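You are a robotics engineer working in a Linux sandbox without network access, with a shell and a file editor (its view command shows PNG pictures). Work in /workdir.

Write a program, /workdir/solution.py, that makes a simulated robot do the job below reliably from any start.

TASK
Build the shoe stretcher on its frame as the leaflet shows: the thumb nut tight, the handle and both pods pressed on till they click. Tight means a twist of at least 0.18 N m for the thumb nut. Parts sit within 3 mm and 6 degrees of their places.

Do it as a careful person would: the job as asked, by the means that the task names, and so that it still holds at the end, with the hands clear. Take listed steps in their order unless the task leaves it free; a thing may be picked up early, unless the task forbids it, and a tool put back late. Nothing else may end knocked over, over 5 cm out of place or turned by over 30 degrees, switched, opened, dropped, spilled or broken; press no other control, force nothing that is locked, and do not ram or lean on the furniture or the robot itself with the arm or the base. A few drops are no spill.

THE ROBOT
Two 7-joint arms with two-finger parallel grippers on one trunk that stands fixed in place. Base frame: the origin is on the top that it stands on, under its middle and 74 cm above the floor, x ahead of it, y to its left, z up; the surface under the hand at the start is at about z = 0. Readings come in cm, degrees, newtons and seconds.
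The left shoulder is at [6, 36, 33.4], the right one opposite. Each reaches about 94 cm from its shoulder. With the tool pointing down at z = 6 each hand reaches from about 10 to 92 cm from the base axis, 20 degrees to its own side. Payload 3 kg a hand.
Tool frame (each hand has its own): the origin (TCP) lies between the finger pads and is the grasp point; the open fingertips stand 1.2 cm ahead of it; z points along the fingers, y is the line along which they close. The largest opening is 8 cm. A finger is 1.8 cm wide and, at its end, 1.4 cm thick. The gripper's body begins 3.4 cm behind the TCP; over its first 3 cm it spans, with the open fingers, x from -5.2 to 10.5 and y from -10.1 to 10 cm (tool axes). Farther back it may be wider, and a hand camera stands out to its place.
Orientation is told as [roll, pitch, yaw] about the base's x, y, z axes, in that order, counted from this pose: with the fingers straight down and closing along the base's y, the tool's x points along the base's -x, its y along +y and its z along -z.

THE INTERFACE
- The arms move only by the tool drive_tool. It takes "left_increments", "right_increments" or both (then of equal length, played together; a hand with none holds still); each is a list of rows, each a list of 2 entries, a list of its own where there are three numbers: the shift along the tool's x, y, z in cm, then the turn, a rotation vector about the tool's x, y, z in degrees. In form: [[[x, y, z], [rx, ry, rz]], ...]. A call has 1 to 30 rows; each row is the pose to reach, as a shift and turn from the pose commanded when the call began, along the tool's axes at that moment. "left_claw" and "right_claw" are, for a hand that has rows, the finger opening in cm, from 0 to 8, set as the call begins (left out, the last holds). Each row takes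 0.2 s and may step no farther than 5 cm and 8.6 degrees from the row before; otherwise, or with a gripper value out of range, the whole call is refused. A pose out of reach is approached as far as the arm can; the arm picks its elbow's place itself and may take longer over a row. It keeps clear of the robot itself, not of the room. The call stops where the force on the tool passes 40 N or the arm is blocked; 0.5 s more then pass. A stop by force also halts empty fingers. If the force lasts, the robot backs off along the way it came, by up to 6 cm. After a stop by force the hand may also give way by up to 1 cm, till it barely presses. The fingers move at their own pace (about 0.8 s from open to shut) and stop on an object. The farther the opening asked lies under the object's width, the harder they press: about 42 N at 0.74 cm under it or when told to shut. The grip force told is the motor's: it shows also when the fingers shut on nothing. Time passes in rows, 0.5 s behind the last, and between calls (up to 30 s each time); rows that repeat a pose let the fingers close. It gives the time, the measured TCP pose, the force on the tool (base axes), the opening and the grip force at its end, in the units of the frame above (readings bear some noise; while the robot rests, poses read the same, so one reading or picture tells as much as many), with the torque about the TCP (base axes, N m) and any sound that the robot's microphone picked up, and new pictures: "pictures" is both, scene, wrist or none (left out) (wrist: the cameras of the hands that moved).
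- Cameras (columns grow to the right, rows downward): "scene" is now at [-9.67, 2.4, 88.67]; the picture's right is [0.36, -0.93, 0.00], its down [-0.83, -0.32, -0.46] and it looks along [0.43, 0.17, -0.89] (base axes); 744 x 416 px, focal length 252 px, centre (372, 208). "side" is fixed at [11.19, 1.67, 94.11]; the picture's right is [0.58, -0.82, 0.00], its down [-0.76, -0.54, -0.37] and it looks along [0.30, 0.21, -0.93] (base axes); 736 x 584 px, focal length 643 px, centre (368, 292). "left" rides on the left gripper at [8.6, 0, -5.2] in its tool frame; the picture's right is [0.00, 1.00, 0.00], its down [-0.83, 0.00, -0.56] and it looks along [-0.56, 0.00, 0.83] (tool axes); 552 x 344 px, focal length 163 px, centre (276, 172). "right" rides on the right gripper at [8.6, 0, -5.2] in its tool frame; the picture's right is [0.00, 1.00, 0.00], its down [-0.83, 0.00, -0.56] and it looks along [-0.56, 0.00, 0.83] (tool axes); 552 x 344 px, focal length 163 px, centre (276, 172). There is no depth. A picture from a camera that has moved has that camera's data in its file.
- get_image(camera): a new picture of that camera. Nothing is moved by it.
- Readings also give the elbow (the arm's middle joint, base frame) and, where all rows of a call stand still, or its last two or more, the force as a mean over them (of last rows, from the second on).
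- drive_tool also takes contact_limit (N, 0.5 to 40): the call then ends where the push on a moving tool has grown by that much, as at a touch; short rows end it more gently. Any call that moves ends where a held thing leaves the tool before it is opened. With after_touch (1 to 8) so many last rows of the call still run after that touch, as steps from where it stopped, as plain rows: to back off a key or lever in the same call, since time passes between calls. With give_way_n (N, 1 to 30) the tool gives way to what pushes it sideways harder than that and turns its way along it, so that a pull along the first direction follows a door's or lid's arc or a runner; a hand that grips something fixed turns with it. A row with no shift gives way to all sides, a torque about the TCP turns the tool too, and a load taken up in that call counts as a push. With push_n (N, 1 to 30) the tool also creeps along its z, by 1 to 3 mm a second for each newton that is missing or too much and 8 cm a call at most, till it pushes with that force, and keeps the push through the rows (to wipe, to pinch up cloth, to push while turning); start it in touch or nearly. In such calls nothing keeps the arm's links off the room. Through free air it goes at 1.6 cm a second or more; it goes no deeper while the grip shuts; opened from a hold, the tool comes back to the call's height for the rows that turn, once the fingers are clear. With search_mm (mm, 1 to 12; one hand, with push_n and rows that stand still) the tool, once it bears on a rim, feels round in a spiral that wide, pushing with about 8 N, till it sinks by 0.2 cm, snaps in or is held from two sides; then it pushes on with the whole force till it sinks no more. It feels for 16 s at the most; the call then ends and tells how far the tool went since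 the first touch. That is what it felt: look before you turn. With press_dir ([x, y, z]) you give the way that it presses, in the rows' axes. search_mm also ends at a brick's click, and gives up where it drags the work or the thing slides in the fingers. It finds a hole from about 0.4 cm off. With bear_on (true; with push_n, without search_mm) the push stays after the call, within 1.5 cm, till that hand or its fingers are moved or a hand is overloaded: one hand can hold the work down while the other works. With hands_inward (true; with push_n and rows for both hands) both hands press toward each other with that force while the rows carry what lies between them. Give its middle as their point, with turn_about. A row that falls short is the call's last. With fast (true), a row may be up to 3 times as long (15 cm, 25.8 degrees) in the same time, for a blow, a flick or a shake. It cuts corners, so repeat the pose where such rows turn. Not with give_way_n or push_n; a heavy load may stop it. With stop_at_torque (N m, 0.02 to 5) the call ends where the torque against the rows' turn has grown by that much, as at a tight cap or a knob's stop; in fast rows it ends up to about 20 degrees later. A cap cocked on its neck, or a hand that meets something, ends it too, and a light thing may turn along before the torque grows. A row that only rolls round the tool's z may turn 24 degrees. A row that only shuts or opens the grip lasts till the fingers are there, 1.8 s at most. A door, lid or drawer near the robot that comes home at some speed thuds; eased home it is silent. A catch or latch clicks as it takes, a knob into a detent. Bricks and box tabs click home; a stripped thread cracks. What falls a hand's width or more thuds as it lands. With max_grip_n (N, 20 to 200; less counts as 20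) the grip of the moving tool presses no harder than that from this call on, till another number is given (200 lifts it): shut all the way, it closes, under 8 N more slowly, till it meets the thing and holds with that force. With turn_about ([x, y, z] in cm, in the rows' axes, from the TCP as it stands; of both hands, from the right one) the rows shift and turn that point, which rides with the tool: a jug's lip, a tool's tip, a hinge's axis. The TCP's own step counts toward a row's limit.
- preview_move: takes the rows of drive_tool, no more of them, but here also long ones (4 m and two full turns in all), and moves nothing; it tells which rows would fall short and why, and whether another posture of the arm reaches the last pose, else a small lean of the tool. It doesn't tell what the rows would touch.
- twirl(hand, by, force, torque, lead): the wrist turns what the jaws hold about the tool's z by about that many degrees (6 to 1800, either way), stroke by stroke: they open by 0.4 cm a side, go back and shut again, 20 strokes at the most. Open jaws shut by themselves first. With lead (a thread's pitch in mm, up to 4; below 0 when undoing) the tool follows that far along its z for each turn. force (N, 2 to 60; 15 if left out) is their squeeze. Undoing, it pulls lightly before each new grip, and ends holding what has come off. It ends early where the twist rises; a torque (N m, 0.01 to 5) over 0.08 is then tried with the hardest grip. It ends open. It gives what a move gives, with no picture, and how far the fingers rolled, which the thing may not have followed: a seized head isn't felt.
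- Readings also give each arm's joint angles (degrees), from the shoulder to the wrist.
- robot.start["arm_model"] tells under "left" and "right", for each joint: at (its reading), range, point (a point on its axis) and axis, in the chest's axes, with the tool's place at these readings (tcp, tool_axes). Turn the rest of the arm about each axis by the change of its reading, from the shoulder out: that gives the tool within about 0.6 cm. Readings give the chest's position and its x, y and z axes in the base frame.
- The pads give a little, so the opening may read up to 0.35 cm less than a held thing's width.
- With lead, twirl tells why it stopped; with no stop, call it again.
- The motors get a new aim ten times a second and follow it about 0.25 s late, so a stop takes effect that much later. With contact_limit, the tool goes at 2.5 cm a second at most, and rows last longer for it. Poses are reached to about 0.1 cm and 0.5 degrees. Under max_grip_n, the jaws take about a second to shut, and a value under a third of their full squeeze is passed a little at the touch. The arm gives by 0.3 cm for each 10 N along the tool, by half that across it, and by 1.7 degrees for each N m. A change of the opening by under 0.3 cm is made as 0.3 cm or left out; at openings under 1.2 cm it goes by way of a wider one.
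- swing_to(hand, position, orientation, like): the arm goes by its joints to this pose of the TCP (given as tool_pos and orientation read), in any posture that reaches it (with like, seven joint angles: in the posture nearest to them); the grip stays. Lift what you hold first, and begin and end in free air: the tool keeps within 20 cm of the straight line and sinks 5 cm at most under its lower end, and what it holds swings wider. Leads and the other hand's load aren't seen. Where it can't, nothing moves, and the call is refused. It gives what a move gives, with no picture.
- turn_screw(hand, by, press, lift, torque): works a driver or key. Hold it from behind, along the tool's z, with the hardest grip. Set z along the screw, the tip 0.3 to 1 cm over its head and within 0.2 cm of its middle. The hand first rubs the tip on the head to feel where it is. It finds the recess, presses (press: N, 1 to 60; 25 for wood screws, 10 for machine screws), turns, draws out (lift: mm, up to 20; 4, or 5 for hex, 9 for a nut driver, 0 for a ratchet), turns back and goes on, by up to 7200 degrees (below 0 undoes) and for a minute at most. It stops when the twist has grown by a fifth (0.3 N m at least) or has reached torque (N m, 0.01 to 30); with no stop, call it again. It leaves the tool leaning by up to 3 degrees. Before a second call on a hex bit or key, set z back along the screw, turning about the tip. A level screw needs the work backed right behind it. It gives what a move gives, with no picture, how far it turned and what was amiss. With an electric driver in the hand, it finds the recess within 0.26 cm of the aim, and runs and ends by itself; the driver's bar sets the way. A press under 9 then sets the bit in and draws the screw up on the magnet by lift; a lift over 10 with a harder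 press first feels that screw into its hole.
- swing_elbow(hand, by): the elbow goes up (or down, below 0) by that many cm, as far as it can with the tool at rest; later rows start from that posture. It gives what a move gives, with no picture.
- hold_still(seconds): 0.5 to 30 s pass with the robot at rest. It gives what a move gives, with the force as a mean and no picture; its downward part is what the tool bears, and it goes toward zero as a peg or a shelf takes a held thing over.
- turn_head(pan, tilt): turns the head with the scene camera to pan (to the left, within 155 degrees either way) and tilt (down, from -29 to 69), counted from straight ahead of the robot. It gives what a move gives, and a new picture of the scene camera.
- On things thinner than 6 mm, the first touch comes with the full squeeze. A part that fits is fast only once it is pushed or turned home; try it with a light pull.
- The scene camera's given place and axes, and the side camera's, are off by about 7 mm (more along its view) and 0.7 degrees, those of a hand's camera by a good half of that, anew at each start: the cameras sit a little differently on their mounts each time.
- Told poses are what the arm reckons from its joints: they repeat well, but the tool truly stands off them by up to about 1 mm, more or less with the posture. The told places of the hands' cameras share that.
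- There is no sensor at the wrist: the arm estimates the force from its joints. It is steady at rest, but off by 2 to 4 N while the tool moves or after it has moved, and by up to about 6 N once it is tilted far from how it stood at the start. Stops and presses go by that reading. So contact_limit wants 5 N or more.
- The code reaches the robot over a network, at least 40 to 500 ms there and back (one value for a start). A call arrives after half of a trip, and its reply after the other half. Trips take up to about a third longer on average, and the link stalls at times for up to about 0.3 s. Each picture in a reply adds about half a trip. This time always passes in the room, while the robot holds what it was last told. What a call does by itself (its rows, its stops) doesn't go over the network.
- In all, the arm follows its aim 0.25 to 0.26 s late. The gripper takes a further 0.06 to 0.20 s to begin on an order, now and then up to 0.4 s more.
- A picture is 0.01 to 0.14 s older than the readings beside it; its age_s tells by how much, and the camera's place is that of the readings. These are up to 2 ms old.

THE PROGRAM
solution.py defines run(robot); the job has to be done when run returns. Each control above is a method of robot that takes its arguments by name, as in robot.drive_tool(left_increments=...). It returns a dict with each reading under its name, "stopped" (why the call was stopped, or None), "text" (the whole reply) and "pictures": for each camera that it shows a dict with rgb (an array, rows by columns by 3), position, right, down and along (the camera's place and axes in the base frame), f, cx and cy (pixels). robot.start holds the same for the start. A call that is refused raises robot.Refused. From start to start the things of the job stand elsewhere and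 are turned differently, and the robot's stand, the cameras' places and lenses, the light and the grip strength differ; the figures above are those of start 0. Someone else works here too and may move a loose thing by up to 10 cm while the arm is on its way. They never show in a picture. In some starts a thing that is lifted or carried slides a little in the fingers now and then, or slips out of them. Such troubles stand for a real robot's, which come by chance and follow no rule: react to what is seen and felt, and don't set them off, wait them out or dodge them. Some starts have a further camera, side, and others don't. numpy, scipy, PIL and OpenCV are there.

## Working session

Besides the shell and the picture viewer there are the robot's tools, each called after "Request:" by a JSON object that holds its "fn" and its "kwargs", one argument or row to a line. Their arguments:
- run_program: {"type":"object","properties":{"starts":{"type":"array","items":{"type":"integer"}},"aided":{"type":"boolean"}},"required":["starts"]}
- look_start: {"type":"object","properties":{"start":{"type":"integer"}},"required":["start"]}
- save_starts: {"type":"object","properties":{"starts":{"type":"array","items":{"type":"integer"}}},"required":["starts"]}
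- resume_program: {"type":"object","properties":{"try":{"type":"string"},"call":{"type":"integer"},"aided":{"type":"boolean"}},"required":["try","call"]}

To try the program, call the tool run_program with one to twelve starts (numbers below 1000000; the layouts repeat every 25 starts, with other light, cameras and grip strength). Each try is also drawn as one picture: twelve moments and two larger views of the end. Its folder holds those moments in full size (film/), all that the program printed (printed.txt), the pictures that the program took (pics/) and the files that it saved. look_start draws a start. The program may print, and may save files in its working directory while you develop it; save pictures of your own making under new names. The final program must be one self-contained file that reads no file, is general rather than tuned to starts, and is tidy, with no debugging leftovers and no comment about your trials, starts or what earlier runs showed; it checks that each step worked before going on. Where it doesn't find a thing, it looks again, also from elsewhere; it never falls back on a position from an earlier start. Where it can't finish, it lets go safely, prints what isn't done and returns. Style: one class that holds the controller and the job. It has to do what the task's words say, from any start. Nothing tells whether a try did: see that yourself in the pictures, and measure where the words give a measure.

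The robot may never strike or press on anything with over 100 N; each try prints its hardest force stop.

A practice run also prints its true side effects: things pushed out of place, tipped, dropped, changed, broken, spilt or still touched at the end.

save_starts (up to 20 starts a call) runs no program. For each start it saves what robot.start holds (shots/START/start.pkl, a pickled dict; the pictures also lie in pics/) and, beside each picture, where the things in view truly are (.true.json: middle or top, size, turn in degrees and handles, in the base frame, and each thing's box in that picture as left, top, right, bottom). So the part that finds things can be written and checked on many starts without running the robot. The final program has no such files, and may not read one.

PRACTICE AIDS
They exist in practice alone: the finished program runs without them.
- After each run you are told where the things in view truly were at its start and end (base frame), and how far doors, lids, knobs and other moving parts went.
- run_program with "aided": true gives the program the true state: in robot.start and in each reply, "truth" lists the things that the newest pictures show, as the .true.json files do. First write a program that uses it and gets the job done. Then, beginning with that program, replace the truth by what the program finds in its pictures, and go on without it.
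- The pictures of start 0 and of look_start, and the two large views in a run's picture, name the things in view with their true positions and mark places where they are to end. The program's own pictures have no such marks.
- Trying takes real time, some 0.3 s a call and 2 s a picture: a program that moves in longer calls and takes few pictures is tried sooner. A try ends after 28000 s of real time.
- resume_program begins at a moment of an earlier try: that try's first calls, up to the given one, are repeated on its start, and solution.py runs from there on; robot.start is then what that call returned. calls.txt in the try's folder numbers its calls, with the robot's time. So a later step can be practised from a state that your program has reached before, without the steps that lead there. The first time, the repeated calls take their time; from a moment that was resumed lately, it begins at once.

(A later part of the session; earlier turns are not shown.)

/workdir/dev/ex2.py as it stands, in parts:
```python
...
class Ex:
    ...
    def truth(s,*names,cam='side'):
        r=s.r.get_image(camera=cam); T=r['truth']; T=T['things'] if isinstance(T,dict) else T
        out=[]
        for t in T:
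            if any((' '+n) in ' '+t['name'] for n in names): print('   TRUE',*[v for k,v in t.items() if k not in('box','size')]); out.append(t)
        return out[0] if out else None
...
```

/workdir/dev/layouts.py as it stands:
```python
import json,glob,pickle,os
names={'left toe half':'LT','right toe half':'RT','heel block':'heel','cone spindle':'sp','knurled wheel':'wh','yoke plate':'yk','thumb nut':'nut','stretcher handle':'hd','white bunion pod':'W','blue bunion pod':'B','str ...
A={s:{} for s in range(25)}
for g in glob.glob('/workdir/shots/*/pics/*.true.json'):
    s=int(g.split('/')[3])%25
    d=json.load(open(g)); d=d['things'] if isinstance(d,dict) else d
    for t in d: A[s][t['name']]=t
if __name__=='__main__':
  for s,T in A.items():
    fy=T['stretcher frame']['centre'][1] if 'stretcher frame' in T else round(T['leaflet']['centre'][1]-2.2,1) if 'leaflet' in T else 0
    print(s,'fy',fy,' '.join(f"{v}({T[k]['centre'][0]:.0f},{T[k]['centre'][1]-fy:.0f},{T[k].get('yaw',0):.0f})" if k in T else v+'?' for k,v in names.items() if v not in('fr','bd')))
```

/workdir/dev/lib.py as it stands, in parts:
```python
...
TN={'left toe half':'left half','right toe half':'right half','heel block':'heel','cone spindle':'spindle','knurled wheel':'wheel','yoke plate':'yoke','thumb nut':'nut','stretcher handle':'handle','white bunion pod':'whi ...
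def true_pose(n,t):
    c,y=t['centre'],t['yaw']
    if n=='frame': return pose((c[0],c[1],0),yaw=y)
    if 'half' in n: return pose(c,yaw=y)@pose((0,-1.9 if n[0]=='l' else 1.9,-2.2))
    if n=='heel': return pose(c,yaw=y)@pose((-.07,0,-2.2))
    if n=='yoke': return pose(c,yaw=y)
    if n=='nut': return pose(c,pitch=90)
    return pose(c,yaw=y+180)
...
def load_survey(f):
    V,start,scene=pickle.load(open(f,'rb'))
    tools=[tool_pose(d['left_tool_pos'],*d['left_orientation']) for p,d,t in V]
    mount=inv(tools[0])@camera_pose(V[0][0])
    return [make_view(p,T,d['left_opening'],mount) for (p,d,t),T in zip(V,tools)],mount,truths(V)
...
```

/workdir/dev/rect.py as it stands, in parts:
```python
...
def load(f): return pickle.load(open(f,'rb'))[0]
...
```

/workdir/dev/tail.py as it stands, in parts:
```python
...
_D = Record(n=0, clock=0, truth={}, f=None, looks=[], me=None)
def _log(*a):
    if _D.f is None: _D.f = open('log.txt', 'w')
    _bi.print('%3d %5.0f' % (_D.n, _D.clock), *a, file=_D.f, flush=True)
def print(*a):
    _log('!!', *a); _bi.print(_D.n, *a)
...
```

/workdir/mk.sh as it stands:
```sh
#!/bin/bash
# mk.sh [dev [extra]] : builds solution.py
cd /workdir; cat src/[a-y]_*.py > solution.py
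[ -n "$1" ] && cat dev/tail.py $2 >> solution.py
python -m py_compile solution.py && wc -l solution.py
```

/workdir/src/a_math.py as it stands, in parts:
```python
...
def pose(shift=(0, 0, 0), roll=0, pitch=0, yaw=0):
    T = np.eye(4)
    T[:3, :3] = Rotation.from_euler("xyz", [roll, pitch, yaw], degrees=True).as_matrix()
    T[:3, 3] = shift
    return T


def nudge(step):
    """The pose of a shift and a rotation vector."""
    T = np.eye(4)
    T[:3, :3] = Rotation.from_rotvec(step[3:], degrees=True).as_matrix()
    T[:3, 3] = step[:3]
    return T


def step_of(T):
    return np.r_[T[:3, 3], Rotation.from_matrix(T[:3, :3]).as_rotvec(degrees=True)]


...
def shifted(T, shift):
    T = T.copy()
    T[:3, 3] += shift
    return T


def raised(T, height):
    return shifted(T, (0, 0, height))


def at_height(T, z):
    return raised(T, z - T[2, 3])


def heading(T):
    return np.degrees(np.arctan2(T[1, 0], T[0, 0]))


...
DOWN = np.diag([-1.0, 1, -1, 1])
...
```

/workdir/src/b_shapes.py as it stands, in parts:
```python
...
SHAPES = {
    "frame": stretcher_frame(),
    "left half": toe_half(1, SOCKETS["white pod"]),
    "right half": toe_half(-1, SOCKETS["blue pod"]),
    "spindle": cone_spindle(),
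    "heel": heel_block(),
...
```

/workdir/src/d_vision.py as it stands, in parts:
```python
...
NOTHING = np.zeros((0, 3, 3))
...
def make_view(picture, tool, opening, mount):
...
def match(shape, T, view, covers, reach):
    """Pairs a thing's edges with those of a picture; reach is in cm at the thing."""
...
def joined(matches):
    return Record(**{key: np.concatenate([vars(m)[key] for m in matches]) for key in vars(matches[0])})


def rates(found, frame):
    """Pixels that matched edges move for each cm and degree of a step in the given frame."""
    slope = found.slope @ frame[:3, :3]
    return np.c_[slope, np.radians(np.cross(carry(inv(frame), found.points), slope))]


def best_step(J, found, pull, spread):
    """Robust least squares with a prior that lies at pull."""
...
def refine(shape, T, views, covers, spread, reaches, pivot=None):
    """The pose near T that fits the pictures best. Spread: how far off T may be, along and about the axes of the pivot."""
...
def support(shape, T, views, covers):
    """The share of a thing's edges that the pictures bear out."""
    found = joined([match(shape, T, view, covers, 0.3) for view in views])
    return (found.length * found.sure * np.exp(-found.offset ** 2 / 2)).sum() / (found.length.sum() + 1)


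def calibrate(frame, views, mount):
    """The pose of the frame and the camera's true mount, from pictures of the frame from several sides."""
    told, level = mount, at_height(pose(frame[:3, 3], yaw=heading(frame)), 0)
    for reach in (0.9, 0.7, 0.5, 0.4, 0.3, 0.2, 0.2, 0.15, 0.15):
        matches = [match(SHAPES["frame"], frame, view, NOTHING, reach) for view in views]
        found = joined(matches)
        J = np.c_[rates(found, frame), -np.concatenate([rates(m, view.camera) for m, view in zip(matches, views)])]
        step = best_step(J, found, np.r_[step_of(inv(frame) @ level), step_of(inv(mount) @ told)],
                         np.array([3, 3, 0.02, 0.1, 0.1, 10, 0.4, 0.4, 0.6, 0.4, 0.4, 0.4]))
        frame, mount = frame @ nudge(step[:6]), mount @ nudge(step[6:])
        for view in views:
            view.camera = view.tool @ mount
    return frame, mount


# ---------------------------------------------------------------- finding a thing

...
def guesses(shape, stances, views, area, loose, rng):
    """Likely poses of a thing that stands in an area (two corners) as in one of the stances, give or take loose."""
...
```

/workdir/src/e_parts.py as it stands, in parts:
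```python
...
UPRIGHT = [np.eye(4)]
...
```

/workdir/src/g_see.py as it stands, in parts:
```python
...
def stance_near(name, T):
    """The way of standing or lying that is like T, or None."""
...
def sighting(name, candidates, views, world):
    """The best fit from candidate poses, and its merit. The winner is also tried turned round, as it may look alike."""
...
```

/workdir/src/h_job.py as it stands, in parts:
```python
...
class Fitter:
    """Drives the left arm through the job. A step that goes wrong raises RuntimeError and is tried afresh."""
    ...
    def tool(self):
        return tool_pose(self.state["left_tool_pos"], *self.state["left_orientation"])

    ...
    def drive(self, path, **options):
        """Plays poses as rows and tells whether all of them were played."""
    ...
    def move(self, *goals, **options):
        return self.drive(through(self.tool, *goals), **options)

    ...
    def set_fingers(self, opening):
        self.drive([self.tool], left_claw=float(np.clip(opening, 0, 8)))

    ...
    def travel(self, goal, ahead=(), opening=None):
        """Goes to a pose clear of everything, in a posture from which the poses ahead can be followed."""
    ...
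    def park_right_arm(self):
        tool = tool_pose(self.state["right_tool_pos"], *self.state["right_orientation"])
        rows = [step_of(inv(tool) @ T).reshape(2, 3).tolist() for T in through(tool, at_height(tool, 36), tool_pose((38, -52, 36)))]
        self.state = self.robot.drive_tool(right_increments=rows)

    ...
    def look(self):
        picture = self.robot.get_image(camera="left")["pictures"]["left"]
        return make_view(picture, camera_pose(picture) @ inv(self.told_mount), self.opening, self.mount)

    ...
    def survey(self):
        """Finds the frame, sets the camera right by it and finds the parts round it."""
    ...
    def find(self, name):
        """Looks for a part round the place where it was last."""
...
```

```bash
cd /workdir && cat >> dev/lib.py <<'E'
def load_run(d):
    """All looks of a run: records with picture, tool, opening, mount, world, held, truth."""
    L=pickle.load(open(d+'/looks.pkl','rb')); fs=sorted(glob.glob(d+'/pics/*_left.png'),key=lambda f:int(f.split('/')[-1].split('_')[0]))[1:]
    out=[]
    for l,f in zip(L,fs):
        p=json.load(open(f[:-3]+'json')); p['rgb']=cv2.imread(f)[...,::-1]; out.append(Record(pic=p,file=f,**l))
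    return out
def view_of(l,mount=None): return make_view(l.pic,l.tool,l.opening,l.mount if mount is None else mount)
def surveys():
    for f in sorted(glob.glob('/workdir/runs/019*/survey.pkl')):
        v,m,t=load_survey(f); yield f.split('/')[3],v,m,t
    for d in sorted(glob.glob('/workdir/runs/020*')):
        L=load_run(d)[:10]; t={}
        for l in L: t.update({n:true_pose(n,x) for n,x in l.truth.items() if n in TN.values()})
        yield d.split('/')[3],[view_of(l) for l in L],L[0].mount,t
E
cat > dev/t_cal.py <<'E'
exec(open('/workdir/dev/lib.py').read())
rng=np.random.default_rng(0)
for name,views,mount,tr in surveys():
    def reset():
        for v in views: v.camera=v.tool@mount
    F0=tr['frame']; o=[]
    y=views[0].tool[1,3]
    s,G=sighting('frame',guesses(SHAPES['frame'],np.array(UPRIGHT),views[:1],((15,y-42),(55,y+42)),0,rng),views[:1],{})
    for start in (F0,G):
        reset(); F,M=calibrate(start,views[1:],mount)
        o.append('%s M%s sup %.2f'%(step_of(inv(F0)@F)[[0,1,5]],step_of(inv(mount)@M),support(SHAPES['frame'],F,views[1:],NOTHING)))
    print(name,'%.2f'%s,step_of(inv(F0)@G)[[0,1,5]],' | '.join(o),flush=True)
E
export OMP_NUM_THREADS=1; python dev/t_cal.py
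```

```text
019_start101 2.06 [-0.07  0.14  0.16] [ 0.12  0.07 -0.12] M[-0.09 -0.28  0.   -0.25 -0.03  0.25] sup 0.75 | [ 0.12  0.07 -0.12] M[-0.09 -0.28  0.   -0.26 -0.03  0.25] sup 0.75
019_start103 1.89 [ 0.02  0.11 -0.28] [ 0.06  0.   -0.06] M[-0.12 -0.24 -0.02 -0.08  0.17 -0.29] sup 0.70 | [ 0.06  0.   -0.06] M[-0.12 -0.24 -0.02 -0.08  0.17 -0.29] sup 0.70
019_start106 2.11 [ 0.32 -0.07  0.44] [0.1  0.02 0.02] M[ 0.56  0.06  0.26  0.18 -0.5   0.19] sup 0.82 | [0.1  0.02 0.02] M[ 0.56  0.06  0.26  0.18 -0.5   0.19] sup 0.82
019_start107 2.11 [ 0.05 -0.22 -0.08] [ 0.08 -0.01 -0.04] M[ 0.08 -0.12  0.66 -0.04 -0.22  0.04] sup 0.85 | [ 0.08 -0.01 -0.04] M[ 0.08 -0.12  0.66 -0.04 -0.22  0.04] sup 0.85
019_start109 1.92 [0.4  0.43 0.8 ] [ 0.03 -0.03  0.02] M[ 0.52  0.1  -0.98  0.18 -0.09  0.38] sup 0.72 | [0.56 0.54 0.56] M[-0.12  0.31 -0.37 -0.23  0.35  0.43] sup 0.40
019_start113 2.11 [ 0.11 -0.01  0.14] [ 0.09  0.   -0.11] M[-0.06 -0.17  0.52  0.12 -0.04  0.3 ] sup 0.80 | [ 0.09  0.   -0.11] M[-0.06 -0.17  0.52  0.12 -0.04  0.3 ] sup 0.80
019_start114 2.13 [ 0.44 -0.01 -0.28] [ 0.08 -0.03 -0.  ] M[ 0.26  0.19 -0.51  0.14  0.4  -0.13] sup 0.82 | [ 0.08 -0.03 -0.  ] M[ 0.26  0.19 -0.51  0.14  0.4  -0.13] sup 0.82
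019_start116 2.03 [-0.   -0.2  -0.03] [ 0.06 -0.07 -0.08] M[-0.02 -0.27  0.32 -0.32 -0.    0.16] sup 0.80 | [ 0.06 -0.07 -0.08] M[-0.02 -0.27  0.32 -0.32 -0.    0.16] sup 0.80
019_start117 1.97 [ 0.49  0.07 -0.4 ] [0.   0.06 0.03] M[ 0.14 -0.42  0.76 -0.01  0.33 -0.3 ] sup 0.65 | [0.   0.06 0.04] M[ 0.14 -0.41  0.76  0.01  0.34 -0.29] sup 0.65
019_start120 2.07 [ 0.37  0.35 -0.88] [ 0.06 -0.02 -0.06] M[-0.03 -0.11 -0.59  0.06  0.49 -0.21] sup 0.79 | [ 0.06 -0.01 -0.06] M[-0.03 -0.11 -0.59  0.06  0.49 -0.21] sup 0.79
019_start123 2.10 [ 0.26  0.07 -0.19] [ 0.03 -0.04  0.01] M[ 0.16 -0.11 -0.34 -0.02  0.37 -0.36] sup 0.82 | [ 0.03 -0.04  0.01] M[ 0.16 -0.11 -0.34 -0.03  0.37 -0.36] sup 0.82
019_start124 2.25 [-0.45 -0.51  0.04] [ 0.05 -0.03 -0.02] M[-0.13  0.24  0.46 -0.19 -0.26 -0.28] sup 0.80 | [-0.48 -0.56 -0.03] M[ 0.38 -0.16  0.19 -0.06 -0.22 -0.26] sup 0.53
020_start1 2.06 [ 0.37  0.05 -0.28] [0.12 0.06 0.01] M[-0.08 -0.28  0.57  0.06  0.39 -0.34] sup 0.82 | [0.12 0.06 0.01] M[-0.08 -0.28  0.57  0.06  0.39 -0.34] sup 0.82
020_start10 2.10 [-0.37 -0.54 -0.44] [ 0.06 -0.11 -0.09] M[-0.24  0.18  0.17 -0.16 -0.12 -0.31] sup 0.82 | [-0.11 -0.34 -0.04] M[-0.11 -0.02  0.03 -0.16 -0.07 -0.33] sup 0.58
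020_start12 2.10 [-0.13  0.51 -0.23] [-0.08  0.01 -0.04] M[ 0.21 -0.35 -0.55  0.13 -0.13 -0.28] sup 0.82 | [-0.13  0.67  0.02] M[ 0.3   0.3  -0.17  0.4  -0.22 -0.35] sup 0.55
020_start18 2.04 [-0.12 -0.49  0.03] [ 0.07 -0.08  0.05] M[-0.36  0.03  0.93  0.09  0.01  0.24] sup 0.79 | [ 0.04 -0.1   0.12] M[-0.37  0.06  0.87  0.13  0.07  0.17] sup 0.78
020_start21 1.97 [ 0.03 -0.06  0.5 ] [ 0.05 -0.08  0.05] M[ 0.21  0.28 -0.89 -0.08 -0.4   0.12] sup 0.79 | [ 0.05 -0.08  0.05] M[ 0.21  0.28 -0.89 -0.08 -0.4   0.13] sup 0.80
020_start6 2.07 [ 0.38 -0.07 -0.72] [ 0.09 -0.12 -0.08] M[ 0.09  0.05  0.22  0.26  0.44 -0.23] sup 0.79 | [ 0.09 -0.12 -0.09] M[ 0.09  0.05  0.23  0.27  0.44 -0.24] sup 0.79
```

```bash
cd /workdir && python - <<'E'
import re
s=open('src/d_vision.py').read()
a=s.index('def calibrate'); b=s.index('# ---------------------------------------------------------------- finding a thing')
s=s[:a]+'''def adjust(frame, views, mount, told, reaches):
    """Fits the frame's pose and the camera's mount together; also tells how well they fit."""
    level = at_height(pose(frame[:3, 3], yaw=heading(frame)), 0)
    for reach in (*reaches, None):
        for view in views:
            view.camera = view.tool @ mount
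        if reach is None:
            return support(SHAPES["frame"], frame, views, NOTHING), frame, mount
        matches = [match(SHAPES["frame"], frame, view, NOTHING, reach) for view in views]
        found = joined(matches)
        J = np.c_[rates(found, frame), -np.concatenate([rates(m, view.camera) for m, view in zip(matches, views)])]
        step = best_step(J, found, np.r_[step_of(inv(frame) @ level), step_of(inv(mount) @ told)],
                         np.array([3, 3, 0.02, 0.1, 0.1, 10, 0.4, 0.4, 0.6, 0.4, 0.4, 0.4]))
        frame, mount = frame @ nudge(step[:6]), mount @ nudge(step[6:])


def calibrate(frame, views, told):
    """The fit, the frame's pose and the camera's true mount, from pictures of the frame from several sides."""
    near = sorted(views, key=lambda view: norm(view.tool[:3, 3] - frame[:3, 3]))[:3]
    fits = [adjust(frame @ pose((u, v, 0)), near, told, told, (0.8, 0.6, 0.4, 0.3, 0.2))
            for u, v in product((-0.55, 0, 0.55), repeat=2)]
    _, frame, mount = max(fits, key=lambda fit: fit[0])
    return adjust(frame, views, mount, told, (0.4, 0.3, 0.2, 0.2, 0.15, 0.15))


'''+s[b:]
open('src/d_vision.py','w').write(s)
E
cat > dev/t_cal.py <<'E'
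exec(open('/workdir/dev/lib.py').read())
rng=np.random.default_rng(0)
for name,views,mount,tr in surveys():
    F0=tr['frame']; o=[]
    y=views[0].tool[1,3]
    s,G=sighting('frame',guesses(SHAPES['frame'],np.array(UPRIGHT),views[:1],((15,y-42),(55,y+42)),0,rng),views[:1],{})
    for start in (G,F0@pose((.85,-.85,0),yaw=1.5),F0@pose((-.85,.85,0),yaw=1.5)):
        t=time.time(); f,F,M=calibrate(start,views[1:],mount)
        o.append('%s sup %.2f'%(step_of(inv(F0)@F)[[0,1,5]],f))
    print(name,' | '.join(o),'%.1fs'%(time.time()-t),flush=True)
E
export OMP_NUM_THREADS=1; python dev/t_cal.py
```

```text
019_start101 [ 0.12  0.07 -0.12] sup 0.75 | [ 0.12  0.07 -0.12] sup 0.75 | [ 0.12  0.07 -0.12] sup 0.75 2.3s
019_start103 [ 0.06  0.   -0.06] sup 0.70 | [ 0.06  0.   -0.06] sup 0.70 | [ 0.06  0.   -0.06] sup 0.70 2.0s
019_start106 [0.1  0.02 0.02] sup 0.82 | [0.1  0.02 0.02] sup 0.82 | [0.1  0.02 0.02] sup 0.82 1.6s
019_start107 [ 0.08 -0.01 -0.04] sup 0.85 | [ 0.08 -0.01 -0.04] sup 0.85 | [ 0.08 -0.01 -0.04] sup 0.85 1.6s
019_start109 [ 0.03 -0.03  0.02] sup 0.72 | [ 0.03 -0.03  0.02] sup 0.72 | [-0.05 -0.06  0.06] sup 0.48 1.6s
019_start113 [ 0.09  0.   -0.11] sup 0.79 | [ 0.09  0.   -0.11] sup 0.80 | [ 0.09  0.   -0.11] sup 0.80 1.4s
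019_start114 [ 0.08 -0.04 -0.01] sup 0.82 | [ 0.08 -0.04 -0.01] sup 0.82 | [-0.13 -0.03 -0.1 ] sup 0.68 1.9s
019_start116 [ 0.06 -0.07 -0.08] sup 0.80 | [ 0.06 -0.07 -0.08] sup 0.80 | [ 0.06 -0.07 -0.08] sup 0.80 1.4s
019_start117 [ 0.01  0.05 -0.  ] sup 0.64 | [0.01 0.05 0.  ] sup 0.65 | [-0.    0.05  0.01] sup 0.65 1.9s
019_start120 [ 0.06 -0.01 -0.06] sup 0.79 | [ 0.06 -0.01 -0.06] sup 0.79 | [ 0.06 -0.02 -0.07] sup 0.79 2.0s
019_start123 [ 0.03 -0.04  0.01] sup 0.82 | [ 0.03 -0.04  0.01] sup 0.82 | [ 0.03 -0.04  0.01] sup 0.82 1.9s
019_start124 [ 0.05 -0.03 -0.02] sup 0.80 | [0.27 0.01 0.  ] sup 0.60 | [ 0.05 -0.03 -0.02] sup 0.80 1.6s
020_start1 [0.12 0.06 0.01] sup 0.82 | [0.12 0.06 0.01] sup 0.82 | [0.12 0.06 0.01] sup 0.82 2.1s
020_start10 [ 0.06 -0.11 -0.09] sup 0.82 | [ 0.06 -0.11 -0.09] sup 0.82 | [ 0.06 -0.11 -0.09] sup 0.82 2.1s
020_start12 [-0.08  0.01 -0.04] sup 0.82 | [-0.08  0.01 -0.04] sup 0.82 | [-0.08  0.01 -0.04] sup 0.82 2.0s
020_start18 [ 0.07 -0.08  0.05] sup 0.79 | [ 0.34 -0.05  0.25] sup 0.63 | [ 0.07 -0.08  0.05] sup 0.79 2.2s
020_start21 [ 0.05 -0.08  0.06] sup 0.79 | [ 0.05 -0.08  0.06] sup 0.79 | [ 0.05 -0.07  0.06] sup 0.79 2.0s
020_start6 [ 0.09 -0.12 -0.08] sup 0.79 | [ 0.09 -0.12 -0.08] sup 0.79 | [ 0.09 -0.12 -0.08] sup 0.79 2.1s
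```

```bash
cd /workdir && grep -v '  \. get_i' runs/020_start18/log.txt | grep -E '!!|PLAN|MEAS|STOP|SEE|CHECK' | sed -n 12,70p | cut -c1-200
```

```text
 21    28 PLAN heel mount c0.9 take [50.72 39.56  3.21] 0,0,-166 put [36.37 15.9   4.6 ] 0,0,-90 w5.3 n14 0.4s
 21    28 PLAN heel None 0.4s
 21    28 PLAN nut mount c0.1 take [41.57 33.49  1.5 ] 0,0,-157 put [36.4   5.65  7.6 ] 0,0,-150 w2.4 n13 0.4s
 21    28 PLAN nut None 0.4s
 21    28 PLAN white pod mount c2.7 take [17.64  9.52  1.51] 0,-12,171 put [39.36  1.91  5.54] 0,78,-50 w1.5 n32 0.6s
 21    28 PLAN white pod None 0.6s
 21    28 PLAN blue pod mount c1.4 take [34.02 30.75  1.55] 0,-16,-88 put [33.43  0.87  5.23] 0,74,-130 w1.5 n31 1.1s
 21    28 PLAN blue pod None 1.1s
 21    28 PLAN left half stage c13.0 take [50.71  0.73  3.39] 16,0,-101 put [19.09 -7.63  3.4 ] 16,0,-120 w3.3 n14 1.3s
 24    48 SEE left half 2.18 [50.33 -2.04  2.21] hd -100 up [-0.  0.  1.] 1 TRUE@24 [50.4, -2.0, 2.2] -101.0 0
 28    54   . drive incr=1 > [50.69, 0.34, 4.96] [16.9, 0.4, -100.5] F [1.6, -0.1, 20.0] o 1.81 q 2 36 32 123 -74 24 -4 STOP stopped in row 1 (left hand): the force on the tool passed its limit a 
 29    55   . drive incr=11 > [45.09, -0.73, 6.19] [15.1, 0.0, -103.2] F [0.9, 1.1, -0.7] o 0.0 q 3 32 35 130 -72 23 -3 STOP stopped in row 2 (left hand): the held thing left the tool; the comman 
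 34    63 SEE left half 2.25 [50.76 -2.23  2.21] hd -107 up [-0.  0.  1.] 2 TRUE@34 [50.8, -2.3, 2.2] -107.0 0
 34    63 !! the left half slipped out of the fingers
 34    63 PLAN left half stage c14.1 take [51.29  0.33  3.59] 17,14,-103 put [19.09 -7.63  3.59] 17,14,-116 w3.3 n15 1.2s
 39    72 SEE left half 2.16 [50.69 -2.29  2.21] hd -107 up [0. 0. 1.] 1 TRUE@39 [50.8, -2.3, 2.2] -107.0 0
 44    79   . drive incr=12 > [45.98, -0.97, 5.22] [16.1, 14.6, -105.0] F [2.5, 2.7, 0.8] o 0.0 q -7 45 53 124 -83 53 -2 STOP stopped in row 3 (left hand): the held thing left the tool; the comman 
 49    88 SEE left half 2.23 [50.6  -3.62  2.2 ] hd -107 up [-0.  0.  1.] 2 TRUE@49 [50.6, -3.7, 2.2] -107.0 0
 49    88 !! the left half slipped out of the fingers
 49    88 PLAN left half stage c13.1 take [51.14 -1.07  3.59] 17,14,-103 put [19.09 -7.63  3.59] 17,14,-116 w3.3 n14 1.3s
 52    92 SEE left half 2.11 [50.55 -3.8   2.21] hd -107 up [ 0. -0.  1.] 1 TRUE@52 [50.6, -3.7, 2.2] -107.0 0
 56    99   . drive incr=1 > [50.95, -1.53, 5.77] [17.1, 13.9, -102.9] F [2.9, 0.5, 5.3] o 0.0 q -8 49 54 117 -84 56 -6 STOP stopped in row 1 (left hand): the force on the tool passed its limit a 
 57    99   . drive incr=1 > [50.95, -1.4, 5.79] [16.9, 14.0, -102.9] F [2.4, 0.3, 0.2] o 0.0 q -8 49 54 117 -84 56 -6 STOP stopped in row 1 (left hand): the held thing left the tool; the comman 
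 61   107 SEE left half 2.21 [52.05 -4.44  2.2 ] hd -109 up [-0.  0.  1.] 2 TRUE@61 [52.1, -4.5, 2.2] -110.0 0
 61   107 !! the left half slipped out of the fingers
 61   107 PLAN left half stage c13.7 take [50.98 -7.03  2.18] 0,30,-109 put [ 17.38 -12.73   2.19] 0,30,-100 w3.5 n15 1.1s
 64   112 SEE left half 2.17 [52.02 -4.51  2.23] hd -109 up [0. 0. 1.] 1 TRUE@64 [52.1, -4.5, 2.2] -110.0 0
 70   122   . drive incr=6 cont=6 > [17.43, -12.74, 2.28] [0.3, 29.9, -99.8] F [0.9, 0.3, 0.5] o 3.26 q 26 62 58 108 -58 82 17 STOP stopped in row 6 (left hand): the force on the tool changed by as mu
 72   125 PLAN left half mount c0.1 take [18.56 -3.7   3.  ] 0,0,-100 put [38.16  9.72  4.4 ] 0,0,-90 w2.1 n13 0.4s
 74   127 SEE left half 1.93 [17.89 -9.84  2.22] hd -96 up [-0.  0.  1.] 1 TRUE@74 [17.9, -9.8, 2.2] -96.0 0
 81   135 MEAS left half slid [-0.05 -0.   -0.01 -0.3   0.84  0.1 ] centre [38.65  3.25  9.02] put [38.14  9.72  4.4 ] 0,-1,-90 TRUE@81 [38.7, 3.3, 8.5] -89.0 6
 83   137   . drive incr=15 cont=8 > [38.2, 9.65, 9.35] [-0.2, -0.6, -89.8] F [2.3, 0.6, -0.1] o 2.22 q -47 47 76 146 -71 48 -2 STOP stopped in row 4 (left hand): the force on the tool changed by as m
 85   138 MEAS left half slid [-0.07  0.03 -0.05 -0.86  0.32  0.13] centre [38.61  3.33  9.27] put [38.1   9.76  4.36] -1,0,-90 TRUE@85 [38.7, 3.4, 7.9] -88.0 13
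 87   140   . drive incr=15 cont=8 > [38.15, 9.66, 9.54] [-1.0, -0.5, -90.0] F [1.5, 1.1, -2.7] o 2.15 q -47 47 77 146 -70 48 -4 STOP stopped in row 3 (left hand): the force on the tool changed by as 
 89   141 MEAS left half slid [-0.15  0.   -0.03 -0.98 -0.32  0.01] centre [38.57  3.3   9.21] put [38.12  9.82  4.38] -1,0,-90 TRUE@89 [38.8, 3.5, 7.8] -86.0 14
 91   143   . drive incr=15 cont=8 > [38.14, 9.75, 9.73] [-0.8, 0.5, -90.1] F [1.1, 0.7, -1.5] o 2.11 q -47 46 77 146 -69 49 -4 STOP stopped in row 3 (left hand): the force on the tool changed by as m
 93   144 MEAS left half slid [-0.18 -0.01 -0.07 -1.13 -0.46  0.02] centre [38.49  3.2   9.16] put [38.1   9.83  4.34] -1,1,-90 TRUE@93 [38.8, 3.3, 7.9] -87.0 13
 95   146   . drive incr=15 cont=8 > [38.12, 9.76, 9.56] [-1.2, 0.3, -90.0] F [1.5, 2.1, -1.6] o 2.07 q -47 46 77 146 -69 48 -4 STOP stopped in row 3 (left hand): the force on the tool changed by as m
100   153   . drive incr=7 cont=6 > [18.47, -3.63, 5.36] [-0.4, -0.7, -100.2] F [-0.1, -0.6, 0.2] o 1.7 q -8 49 67 145 -78 45 23 STOP stopped in row 2 (left hand): the force on the tool changed by as 
102   155 !! the left half would not go on
102   155 PLAN left half mount c0.2 take [18.43 -3.8   5.43] 1,-1,-100 put [38.16  9.72  4.4 ] 0,0,-90 w2.1 n13 0.3s
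104   157 SEE left half 0.51 [ 17.74 -10.32   4.84] hd -101 up [0.07 0.02 1.  ] 1 TRUE@104 [13.2, -10.3, 1.9] -106.0 90
115   177 SEE left half 1.53 [21.36 -1.08  2.21] hd 68 up [ 0. -0.  1.] 2 TRUE@115 [13.2, -10.3, 1.9] -106.0 90
115   177 !! the left half was not found
115   177 !! the left half was not found
115   177 !! Not done: left half
```

```bash
cd /workdir && python dev/layouts.py 2>/dev/null | cut -c1-200 | head -30; cat dev/t_plan.py | head -30
```

```text
0 fy 14.8 LT(48,-15,-60) RT(25,-20,-121) heel(49,27,-63) sp(26,12,77) wh(49,17,92) yk(49,11,-88) nut(42,-2,-20) hd(29,25,77) W(42,18,-110) B(35,17,176)
1 fy 14.8 LT(46,-11,-88) RT(24,-12,-97) heel(39,29,-154) sp(28,11,88) wh(50,21,148) yk(50,14,-89) nut(47,1,96) hd(28,25,88) W(30,-5,-5) B(37,-22,134)
2 fy 9.8 LT(45,-20,-79) RT(22,-18,-98) heel(48,30,6) sp(24,10,87) wh(45,20,97) yk(46,14,-83) nut(29,-8,-125) hd(25,24,87) W(28,11,-11) B(31,-18,84)
3 fy 9.8 LT(52,-14,-90) RT(24,-14,-85) heel(40,28,172) sp(28,15,88) wh(47,19,94) yk(48,13,-86) nut(11,8,-21) hd(29,29,88) W(16,1,-41) B(40,-20,-120)
4 fy 9.8 LT(49,-19,-109) RT(19,-11,-88) heel(46,31,-85) sp(19,9,78) wh(45,18,91) yk(45,12,-89) nut(31,20,9) hd(22,22,78) W(27,-10,-89) B(30,-3,149)
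5 fy 9.8 LT(49,-17,-88) RT(16,-8,-119) heel(43,32,-8) sp(28,10,89) wh(45,18,85) yk(45,12,-94) nut(45,25,178) hd(29,23,89) W(50,4,58) B(36,22,5)
6 fy 29.8 LT(46,-19,-88) RT(27,-19,-75) heel(48,26,108) sp(22,7,113) wh(45,18,90) yk(45,12,-90) nut(36,20,-173) hd(17,19,113) W(35,30,-65) B(39,-15,-28)
7 fy 19.8 LT(50,-21,-91) RT(23,-14,-117) heel(28,31,-106) sp(24,9,112) wh(45,13,92) yk(45,7,-88) nut(49,25,173) hd(18,21,112) W(47,19,-102) B(22,-4,-62)
8 fy 9.8 LT(50,-18,-88) RT(28,-19,-121) heel(34,22,-42) sp(18,7,73) wh(48,19,94) yk(49,12,-86) nut(42,22,-110) hd(22,20,73) W(43,26,123) B(42,-15,-86)
9 fy 9.8 LT(44,-18,-75) RT(26,-21,-111) heel(10,1,-41) sp(27,10,82) wh(47,19,97) yk(48,13,-83) nut(47,-7,127) hd(28,24,82) W(13,-9,-123) B(50,26,9)
10 fy 9.8 LT(49,-20,-80) RT(25,-11,-123) heel(50,28,-163) sp(20,11,72) wh(50,17,87) yk(49,11,-93) nut(38,20,-173) hd(25,24,72) W(32,16,111) B(43,13,123)
11 fy 9.8 LT(48,-17,-105) RT(19,-12,-53) heel(32,31,-164) sp(23,8,79) wh(49,22,85) yk(48,15,-95) nut(37,19,85) hd(26,22,79) W(29,-10,-165) B(43,-5,150)
12 fy 9.8 LT(44,-16,-88) RT(23,-11,-117) heel(35,25,-174) sp(20,7,76) wh(47,19,95) yk(48,12,-85) nut(31,18,-150) hd(23,21,76) W(32,-17,-106) B(38,19,7)
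13 fy 9.8 LT(43,-15,-90) RT(20,-14,-100) heel(35,19,-138) sp(17,5,66) wh(44,23,101) yk(45,17,-79) nut(42,31,-81) hd(23,18,66) W(54,26,7) B(62,28,-135)
14 fy 14.8 LT(48,-19,-77) RT(18,-12,-78) heel(53,29,-37) sp(25,5,89) wh(49,19,79) yk(48,13,-101) nut(46,-6,-88) hd(26,19,89) W(32,0,-134) B(12,-1,-59)
15 fy 9.8 LT(48,-20,-90) RT(22,-17,-89) heel(34,26,-118) sp(22,4,98) wh(48,19,90) yk(48,12,-90) nut(30,-7,-25) hd(20,18,98) W(52,6,149) B(38,17,154)
16 fy -35.2 LT(49,34,-115) RT(20,44,-70) heel(39,75,16) sp(23,63,108) wh(49,73,84) yk(49,66,-89) nut(34,38,-153) hd(19,76,108) W(42,66,-117) B(50,80,-91)
17 fy 9.8 LT(50,-14,-104) RT(26,-8,-97) heel(39,24,124) sp(27,12,99) wh(49,18,93) yk(50,11,-87) nut(54,33,42) hd(25,26,99) W(41,17,137) B(31,-0,120)
18 fy 9.8 LT(50,-12,-101) RT(27,-11,-64) heel(52,30,-166) sp(28,11,98) wh(50,20,90) yk(50,14,-90) nut(42,24,-71) hd(26,24,98) W(17,0,-8) B(34,20,93)
19 fy 9.8 LT(43,-21,-91) RT(27,-16,-73) heel(32,18,144) sp(20,8,79) wh(49,18,91) yk(49,12,-89) nut(41,16,148) hd(23,22,79) W(30,1,34) B(30,26,112)
20 fy -25.2 LT(50,40,-96) RT(15,46,-82) heel(38,78,73) sp(22,64,96) wh(49,73,92) yk(49,67,-88) nut(35,34,-17) hd(21,78,96) W(21,86,-31) B(49,80,-52)
21 fy 9.8 LT(49,-21,-78) RT(28,-18,-72) heel(30,30,-100) sp(26,6,90) wh(44,22,100) yk(45,16,-80) nut(49,-5,165) hd(26,20,90) W(20,-7,-22) B(37,22,-54)
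22 fy 9.8 LT(49,-20,-105) RT(24,-16,-86) heel(47,28,0) sp(27,12,98) wh(48,18,91) yk(48,12,-89) nut(21,-4,-39) hd(25,26,98) W(33,-22,-37) B(42,8,116)
23 fy 14.8 LT(52,-15,-88) RT(29,-14,-84) heel(36,26,44) sp(23,6,104) wh(46,19,92) yk(46,13,-88) nut(33,35,44) hd(20,19,104) W(30,15,-79) B(38,-19,110)
24 fy -15.2 LT(52,41,-90) RT(30,36,-90) heel(10,81,64) sp(21,60,96) wh(47,73,98) yk(48,66,-82) nut(38,81,145) hd(19,73,96) W(27,70,-3) B(44,31,30)
exec(open('/workdir/dev/lib.py').read())
from layouts import A
S=pickle.load(open('/workdir/shots/0/start.pkl','rb')); chain=arm_chain(S['arm_model']['left'],S['chest position'])
def layout(s):
    W={TN[k]:true_pose(TN[k],t) for k,t in A[s].items() if k in TN}
    if 'frame' not in W: W['frame']=pose((36.5,(lambda y:y if y>0 else y+55)(A[s]['leaflet']['centre'][1]-2.2),0),yaw=-90)
    W['rest']=at_height(W['spindle'],0); W['board']=at_height(W['yoke'],0); W['wheel']=W['board']@pose((-6.4,0,3.4))
    return W
def desc(m): return '%.1f'%m.cost+(' [%s > %s n%d]'%(ori(m.take),ori(m.put),len(m.path)) if V else '')
def ori(T): return ','.join('%d'%round(x) for x in Rotation.from_matrix((T@DOWN)[:3,:3]).as_euler('xyz',degrees=True))
if __name__=='__main__':
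  V=len(sys.argv)>2
  for s in eval(sys.argv[1]):
    W=layout(s); o=[]; t=time.time()
    for n in ('heel','nut','white pod','blue pod'):
        m=early_move(chain,n,W)
        if m: W[n]=m.end; o.append(n[:2]+' EARLY '+desc(m))
    for n in PARTS:
        m=next_move(chain,n,W)
        if m and not m.mounting: W[n]=m.end; o.append(n[:2]+' ST '+desc(m)); m=next_move(chain,n,W)
        else: o.append(n[:2]+' '+(desc(m) if m else 'XXX'))
        W[n]=seat_of(n,W)
    print(s,'|'.join(o),'%.0fs'%(time.time()-t),flush=True)
```

```bash
cd /workdir && cat > dev/x_grip.py <<'E'

def _main(robot):
    me = Fitter(robot); me.park_right_arm(); me.survey(); name = 'right half'; side = -1
    fy = me.world['frame'][1, 3]; k = int(abs(me.world[name][0, 3] * 7)) % 2
    G = [(0, 1.9, 2.3), (0, 1.9, 2.8), (0, 1.9, 3.2), (1.5, 1.85, 2.3), (1.5, 1.85, 2.8), (2.8, 1.75, 1.9), (2.8, 1.75, 2.5), (-0.8, 1.9, 2.5), (-3.6, 1.5, 4.2), (-3.6, 1.5, 3.2), (0, 1.9, 1.7), (-6.7, 1.3, 3.2)]
    for force in (200, 20):
      for x, y, z in G:
        try:
            g = pose((x, side * y, z)) @ DOWN
            take = me.world[name] @ g
            me.travel(raised(take, 4.5), [take], 5.5)
            s, T = sighting(name, [me.world[name]], [me.look()], me.world)
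            if s < 1.5 or stance_near(name, T) is None: me.find(name); continue
            me.world[name] = T; take = T @ g
            me.move(raised(take, 2.5), take); me.move(take)
            me.drive([me.tool], left_claw=0, max_grip_n=force); o0 = me.opening; f0 = me.state['left_grip_force']
            me.held_by = g; me.held = Record(name=name, pose=inv(g)); up = raised(take, 1.2); out = []
            for path in ([up], [shifted(up, (0, 3, 0)), shifted(up, (0, -3, 0)), up] + [up] * 12):
                me.drive(path); v = me.look()
                P = refine(SHAPES[name], v.tool @ me.held.pose, [v], NOTHING, (.4, .2, .4, 8, 10, 4), (.8, .6, .4, .25, .15, .15), v.tool)
                me.held.pose = inv(v.tool) @ P; t = _D.truth[name][1]
                out.append('o%.2f %s s%.2f tilt %s yaw %.0f dz %.1f' % (me.opening, step_of(me.held.pose @ g), support(SHAPES[name], P, [v], NOTHING), t['tilt'], t['yaw'] - heading(T), t['centre'][2] - 3.4))
            _log('GRIP', (x, z), force, 'o%.2f f%.0f' % (o0, f0), ' | '.join(out))
            me.move(raised(take, .1)); me.held = None; me.set_fingers(5.5); me.move(raised(take, 4.5))
        except RuntimeError as e:
            _log('GRIP', (x, z), force, e); me.held = None; me.set_fingers(6); me.move(raised(me.tool, 4))
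E
./mk.sh dev dev/x_grip.py
```

```text
1370 solution.py
```

Request:
{"fn": "run_program", "kwargs": {
  "starts": [3,19],
  "aided": true
}}

```text
start 3: the program ran to its end; ended at 30 s after 21 calls; force stops 0; side effects: none; picture: runs/021_start3/film.png
truly, at the start (base frame, cm): left toe half middle [52.3, -4.1, 2.2], turned -90.0 degrees; right toe half middle [23.6, -4.7, 2.2], turned -85.0 degrees; heel block middle [40.3, 37.7, 2.2], turned 172.0 degrees; cone spindle middle [28.0, 24.7, 2.6], turned 88.0 degrees; knurled wheel middle [47.0, 28.8, 3.4], turned 94.0 degrees; yoke plate middle [47.5, 22.5, 1.8], turned -86.0 degrees; thumb nut middle [11.3, 18.3, 0.7], turned -21.0 degrees; stretcher handle middle [28.6, 38.5, 2.6], turned 88.0 degrees; white bunion pod middle [15.5, 10.6, 0.8], turned -41.0 degrees; blue bunion pod middle [40.4, -9.7, 0.8], turned -120.0 degrees; green strap middle [43.5, 56.5, 0.4]; green strap end middle [33.7, 56.6, 0.6], turned -90.0 degrees; red strap middle [43.5, 62.6, 0.4]; red strap end middle [35.6, 62.6, 0.6], turned -90.0 degrees; green strap end middle [53.3, 56.6, 0.6], turned -90.0 degrees; red strap end middle [51.4, 62.6, 0.6], turned -90.0 degrees
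truly, at the end (base frame, cm): left toe half middle [52.3, -4.1, 2.2], turned -90.0 degrees; right toe half middle [23.6, -4.7, 2.2], turned -85.0 degrees; heel block middle [40.3, 37.7, 2.2], turned 172.0 degrees; cone spindle middle [28.0, 24.7, 2.6], turned 88.0 degrees; knurled wheel middle [47.0, 28.8, 3.4], turned 94.0 degrees; yoke plate middle [47.5, 22.5, 1.8], turned -86.0 degrees; thumb nut middle [11.3, 18.3, 0.7], turned -21.0 degrees; stretcher handle middle [28.6, 38.5, 2.6], turned 88.0 degrees; white bunion pod middle [15.5, 10.6, 0.8], turned -41.0 degrees; blue bunion pod middle [40.4, -9.7, 0.8], turned -120.0 degrees; spindle rest middle [28.1, 28.3, 1.2], turned -92.0 degrees; fittings board middle [47.8, 18.8, 1.0], turned -86.0 degrees; stretcher frame middle [36.5, 9.8, 4.0], turned -90.0 degrees; green strap end middle [33.7, 56.6, 0.6], turned -90.0 degrees; green strap middle [43.5, 56.5, 0.4]; red strap end middle [35.6, 62.6, 0.6], turned -90.0 degrees
Traceback (most recent call last):
  File "solution.py", line 1341, in run
    try: (_main if '_main' in globals() else _run)(_Robot(robot))
         ~~~~~~~~~~~~~~~~~~~~~~~~~~~~~~~~~~~~~~~~~^^^^^^^^^^^^^^^
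  File "solution.py", line 1347, in _main
    me = Fitter(robot); me.park_right_arm(); me.survey(); name = 'right half'; side = -1
                                             ~~~~~~~~~^^
  File "solution.py", line 1109, in survey
    self.world["frame"], self.mount = calibrate(self.world["frame"], views, self.mount)
    ^^^^^^^^^^^^^^^^^^^^^^^^^^^^^^^
ValueError: too many values to unpack (expected 2)

start 19: the program ran to its end; ended at 31 s after 21 calls; force stops 0; side effects: none; picture: runs/021_start19/film.png
truly, at the start (base frame, cm): left toe half middle [43.0, -11.1, 2.2], turned -91.0 degrees; right toe half middle [27.4, -6.3, 2.2], turned -73.0 degrees; heel block middle [31.9, 27.7, 2.2], turned 144.0 degrees; cone spindle middle [20.2, 18.0, 2.6], turned 79.0 degrees; knurled wheel middle [48.8, 27.7, 3.4], turned 91.0 degrees; yoke plate middle [48.9, 21.4, 1.8], turned -89.0 degrees; thumb nut middle [40.8, 26.1, 0.7], turned 148.0 degrees; stretcher handle middle [22.8, 31.5, 2.6], turned 79.0 degrees; white bunion pod middle [29.8, 11.2, 0.8], turned 34.0 degrees; blue bunion pod middle [30.2, 35.4, 0.8], turned 112.0 degrees; green strap end middle [53.3, 56.6, 0.6], turned -90.0 degrees; green strap middle [43.5, 56.5, 0.4]; leaflet middle [64.6, 12.0, 13.3], turned -90.0 degrees; red strap end middle [51.4, 62.6, 0.6], turned -90.0 degrees; red strap middle [43.5, 62.6, 0.4]; green strap end middle [33.7, 56.6, 0.6], turned -90.0 degrees
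truly, at the end (base frame, cm): left toe half middle [43.0, -11.1, 2.2], turned -91.0 degrees; right toe half middle [27.4, -6.3, 2.2], turned -73.0 degrees; heel block middle [31.9, 27.7, 2.2], turned 144.0 degrees; cone spindle middle [20.2, 18.0, 2.6], turned 79.0 degrees; knurled wheel middle [48.8, 27.7, 3.4], turned 91.0 degrees; yoke plate middle [48.9, 21.4, 1.8], turned -89.0 degrees; thumb nut middle [40.8, 26.1, 0.7], turned 148.0 degrees; stretcher handle middle [22.8, 31.5, 2.6], turned 79.0 degrees; white bunion pod middle [29.8, 11.2, 0.8], turned 34.0 degrees; blue bunion pod middle [30.2, 35.4, 0.8], turned 112.0 degrees; spindle rest middle [20.8, 21.5, 1.2], turned -101.0 degrees; fittings board middle [48.9, 17.7, 1.0], turned -89.0 degrees; stretcher frame middle [36.5, 9.8, 4.0], turned -90.0 degrees; green strap end middle [33.7, 56.6, 0.6], turned -90.0 degrees; green strap middle [43.5, 56.5, 0.4]; green strap end middle [53.3, 56.6, 0.6], turned -90.0 degrees
Traceback (most recent call last):
  File "solution.py", line 1341, in run
    try: (_main if '_main' in globals() else _run)(_Robot(robot))
         ~~~~~~~~~~~~~~~~~~~~~~~~~~~~~~~~~~~~~~~~~^^^^^^^^^^^^^^^
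  File "solution.py", line 1347, in _main
    me = Fitter(robot); me.park_right_arm(); me.survey(); name = 'right half'; side = -1
                                             ~~~~~~~~~^^
  File "solution.py", line 1109, in survey
    self.world["frame"], self.mount = calibrate(self.world["frame"], views, self.mount)
    ^^^^^^^^^^^^^^^^^^^^^^^^^^^^^^^
ValueError: too many values to unpack (expected 2)
```

```bash
cd /workdir && sed -i 's/self.world\["frame"\], self.mount = calibrate/_, self.world["frame"], self.mount = calibrate/' src/h_job.py && ./mk.sh dev dev/x_grip.py; python -c "import pyflakes" ; python -c "import pylint"; rm -rf runs/021*
```

```text
1370 solution.pyTraceback (most recent call last):
  File "<string>", line 1, in <module>
    import pyflakes
ModuleNotFoundError: No module named 'pyflakes'
Traceback (most recent call last):
  File "<string>", line 1, in <module>
    import pylint
ModuleNotFoundError: No module named 'pylint'
```

Request:
{"fn": "run_program", "kwargs": {
  "starts": [3,19],
  "aided": true
}}

```text
start 3: the program ran to its end; ended at 55 s after 30 calls; force stops 0; side effects: st right is still touched; picture: runs/022_start3/film.png
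truly, at the start (base frame, cm): left toe half middle [52.3, -4.1, 2.2], turned -90.0 degrees; right toe half middle [23.6, -4.7, 2.2], turned -85.0 degrees; heel block middle [40.3, 37.7, 2.2], turned 172.0 degrees; cone spindle middle [28.0, 24.7, 2.6], turned 88.0 degrees; knurled wheel middle [47.0, 28.8, 3.4], turned 94.0 degrees; yoke plate middle [47.5, 22.5, 1.8], turned -86.0 degrees; thumb nut middle [11.3, 18.3, 0.7], turned -21.0 degrees; stretcher handle middle [28.6, 38.5, 2.6], turned 88.0 degrees; white bunion pod middle [15.5, 10.6, 0.8], turned -41.0 degrees; blue bunion pod middle [40.4, -9.7, 0.8], turned -120.0 degrees; green strap middle [43.5, 56.5, 0.4]; green strap end middle [33.7, 56.6, 0.6], turned -90.0 degrees; red strap middle [43.5, 62.6, 0.4]; red strap end middle [35.6, 62.6, 0.6], turned -90.0 degrees; green strap end middle [53.3, 56.6, 0.6], turned -90.0 degrees; red strap end middle [51.4, 62.6, 0.6], turned -90.0 degrees
truly, at the end (base frame, cm): left toe half middle [52.3, -4.1, 2.2], turned -90.0 degrees; right toe half middle [23.6, -4.7, 3.4], turned -85.0 degrees; heel block middle [40.3, 37.7, 2.2], turned 172.0 degrees; cone spindle middle [28.0, 24.7, 2.6], turned 88.0 degrees; knurled wheel middle [47.0, 28.8, 3.4], turned 94.0 degrees; yoke plate middle [47.5, 22.5, 1.8], turned -86.0 degrees; thumb nut middle [11.3, 18.3, 0.7], turned -21.0 degrees; stretcher handle middle [28.6, 38.5, 2.6], turned 88.0 degrees; white bunion pod middle [15.5, 10.6, 0.8], turned -41.0 degrees; blue bunion pod middle [40.4, -9.7, 0.8], turned -120.0 degrees; dark lift middle [27.5, -22.9, 0.4], turned -83.0 degrees; stretcher frame middle [36.5, 9.8, 4.0], turned -90.0 degrees; pale lift middle [36.4, -23.0, 0.4], turned -95.0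 degrees; oxblood lift middle [25.7, -30.8, 0.4], turned -80.0 degrees; rubber top piece middle [45.0, -23.0, 0.4], turned -80.0 degrees; spindle rest middle [28.1, 28.3, 1.2], turned -92.0 degrees
  ~~~~~~~~~~~~~~~~~~~~~~~~~~~~~~~~~~~~~~~~~^^^^^^^^^^^^^^^
  File "solution.py", line 1363, in _main
    me.drive(path); v = me.look()
    ~~~~~~~~^^^^^^
  File "solution.py", line 1009, in drive
    self.state = self.robot.drive_tool(left_increments=rows, **options)
                 ~~~~~~~~~~~~~~~~~~~~~^^^^^^^^^^^^^^^^^^^^^^^^^^^^^^^^^
  File "solution.py", line 1314, in f
    try: l = getattr(s.r, k)(**kw)
             ~~~~~~~~~~~~~~~^^^^^^
           ~~~~~~~~~~~~^^
Refused: row 2 steps farther than a row can; nothing moved

start 19: the program ran to its end; ended at 60 s after 32 calls; force stops 0; side effects: st right is still touched; picture: runs/022_start19/film.png
truly, at the start (base frame, cm): left toe half middle [43.0, -11.1, 2.2], turned -91.0 degrees; right toe half middle [27.4, -6.3, 2.2], turned -73.0 degrees; heel block middle [31.9, 27.7, 2.2], turned 144.0 degrees; cone spindle middle [20.2, 18.0, 2.6], turned 79.0 degrees; knurled wheel middle [48.8, 27.7, 3.4], turned 91.0 degrees; yoke plate middle [48.9, 21.4, 1.8], turned -89.0 degrees; thumb nut middle [40.8, 26.1, 0.7], turned 148.0 degrees; stretcher handle middle [22.8, 31.5, 2.6], turned 79.0 degrees; white bunion pod middle [29.8, 11.2, 0.8], turned 34.0 degrees; blue bunion pod middle [30.2, 35.4, 0.8], turned 112.0 degrees; green strap end middle [53.3, 56.6, 0.6], turned -90.0 degrees; green strap middle [43.5, 56.5, 0.4]; leaflet middle [64.6, 12.0, 13.3], turned -90.0 degrees; red strap end middle [51.4, 62.6, 0.6], turned -90.0 degrees; red strap middle [43.5, 62.6, 0.4];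 green strap end middle [33.7, 56.6, 0.6], turned -90.0 degrees
truly, at the end (base frame, cm): left toe half middle [43.0, -11.1, 2.2], turned -91.0 degrees; right toe half middle [27.5, -6.3, 3.3], turned -73.0 degrees; heel block middle [31.9, 27.7, 2.2], turned 144.0 degrees; cone spindle middle [20.2, 18.0, 2.6], turned 79.0 degrees; knurled wheel middle [48.8, 27.7, 3.4], turned 91.0 degrees; yoke plate middle [48.9, 21.4, 1.8], turned -89.0 degrees; thumb nut middle [40.8, 26.1, 0.7], turned 148.0 degrees; stretcher handle middle [22.8, 31.5, 2.6], turned 79.0 degrees; white bunion pod middle [29.8, 11.2, 0.8], turned 34.0 degrees; blue bunion pod middle [30.2, 35.4, 0.8], turned 112.0 degrees; dark lift middle [27.5, -22.9, 0.4], turned -83.0 degrees; pale lift middle [36.3, -23.0, 0.4], turned -95.0 degrees; stretcher frame middle [36.5, 9.8, 4.0], turned -90.0 degrees; rubber top piece middle [45.0, -23.0, 0.4], turned -80.0 degrees; oxblood lift middle [25.7, -30.8, 0.4], turned -80.0 degrees; spindle rest middle [20.8, 21.5, 1.2], turned -101.0 degrees
  ~~~~~~~~~~~~~~~~~~~~~~~~~~~~~~~~~~~~~~~~~^^^^^^^^^^^^^^^
  File "solution.py", line 1363, in _main
    me.drive(path); v = me.look()
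    ~~~~~~~~^^^^^^
  File "solution.py", line 1009, in drive
    self.state = self.robot.drive_tool(left_increments=rows, **options)
                 ~~~~~~~~~~~~~~~~~~~~~^^^^^^^^^^^^^^^^^^^^^^^^^^^^^^^^^
  File "solution.py", line 1314, in f
    try: l = getattr(s.r, k)(**kw)
             ~~~~~~~~~~~~~~~^^^^^^
           ~~~~~~~~~~~~^^
Refused: row 2 steps farther than a row can; nothing moved
```

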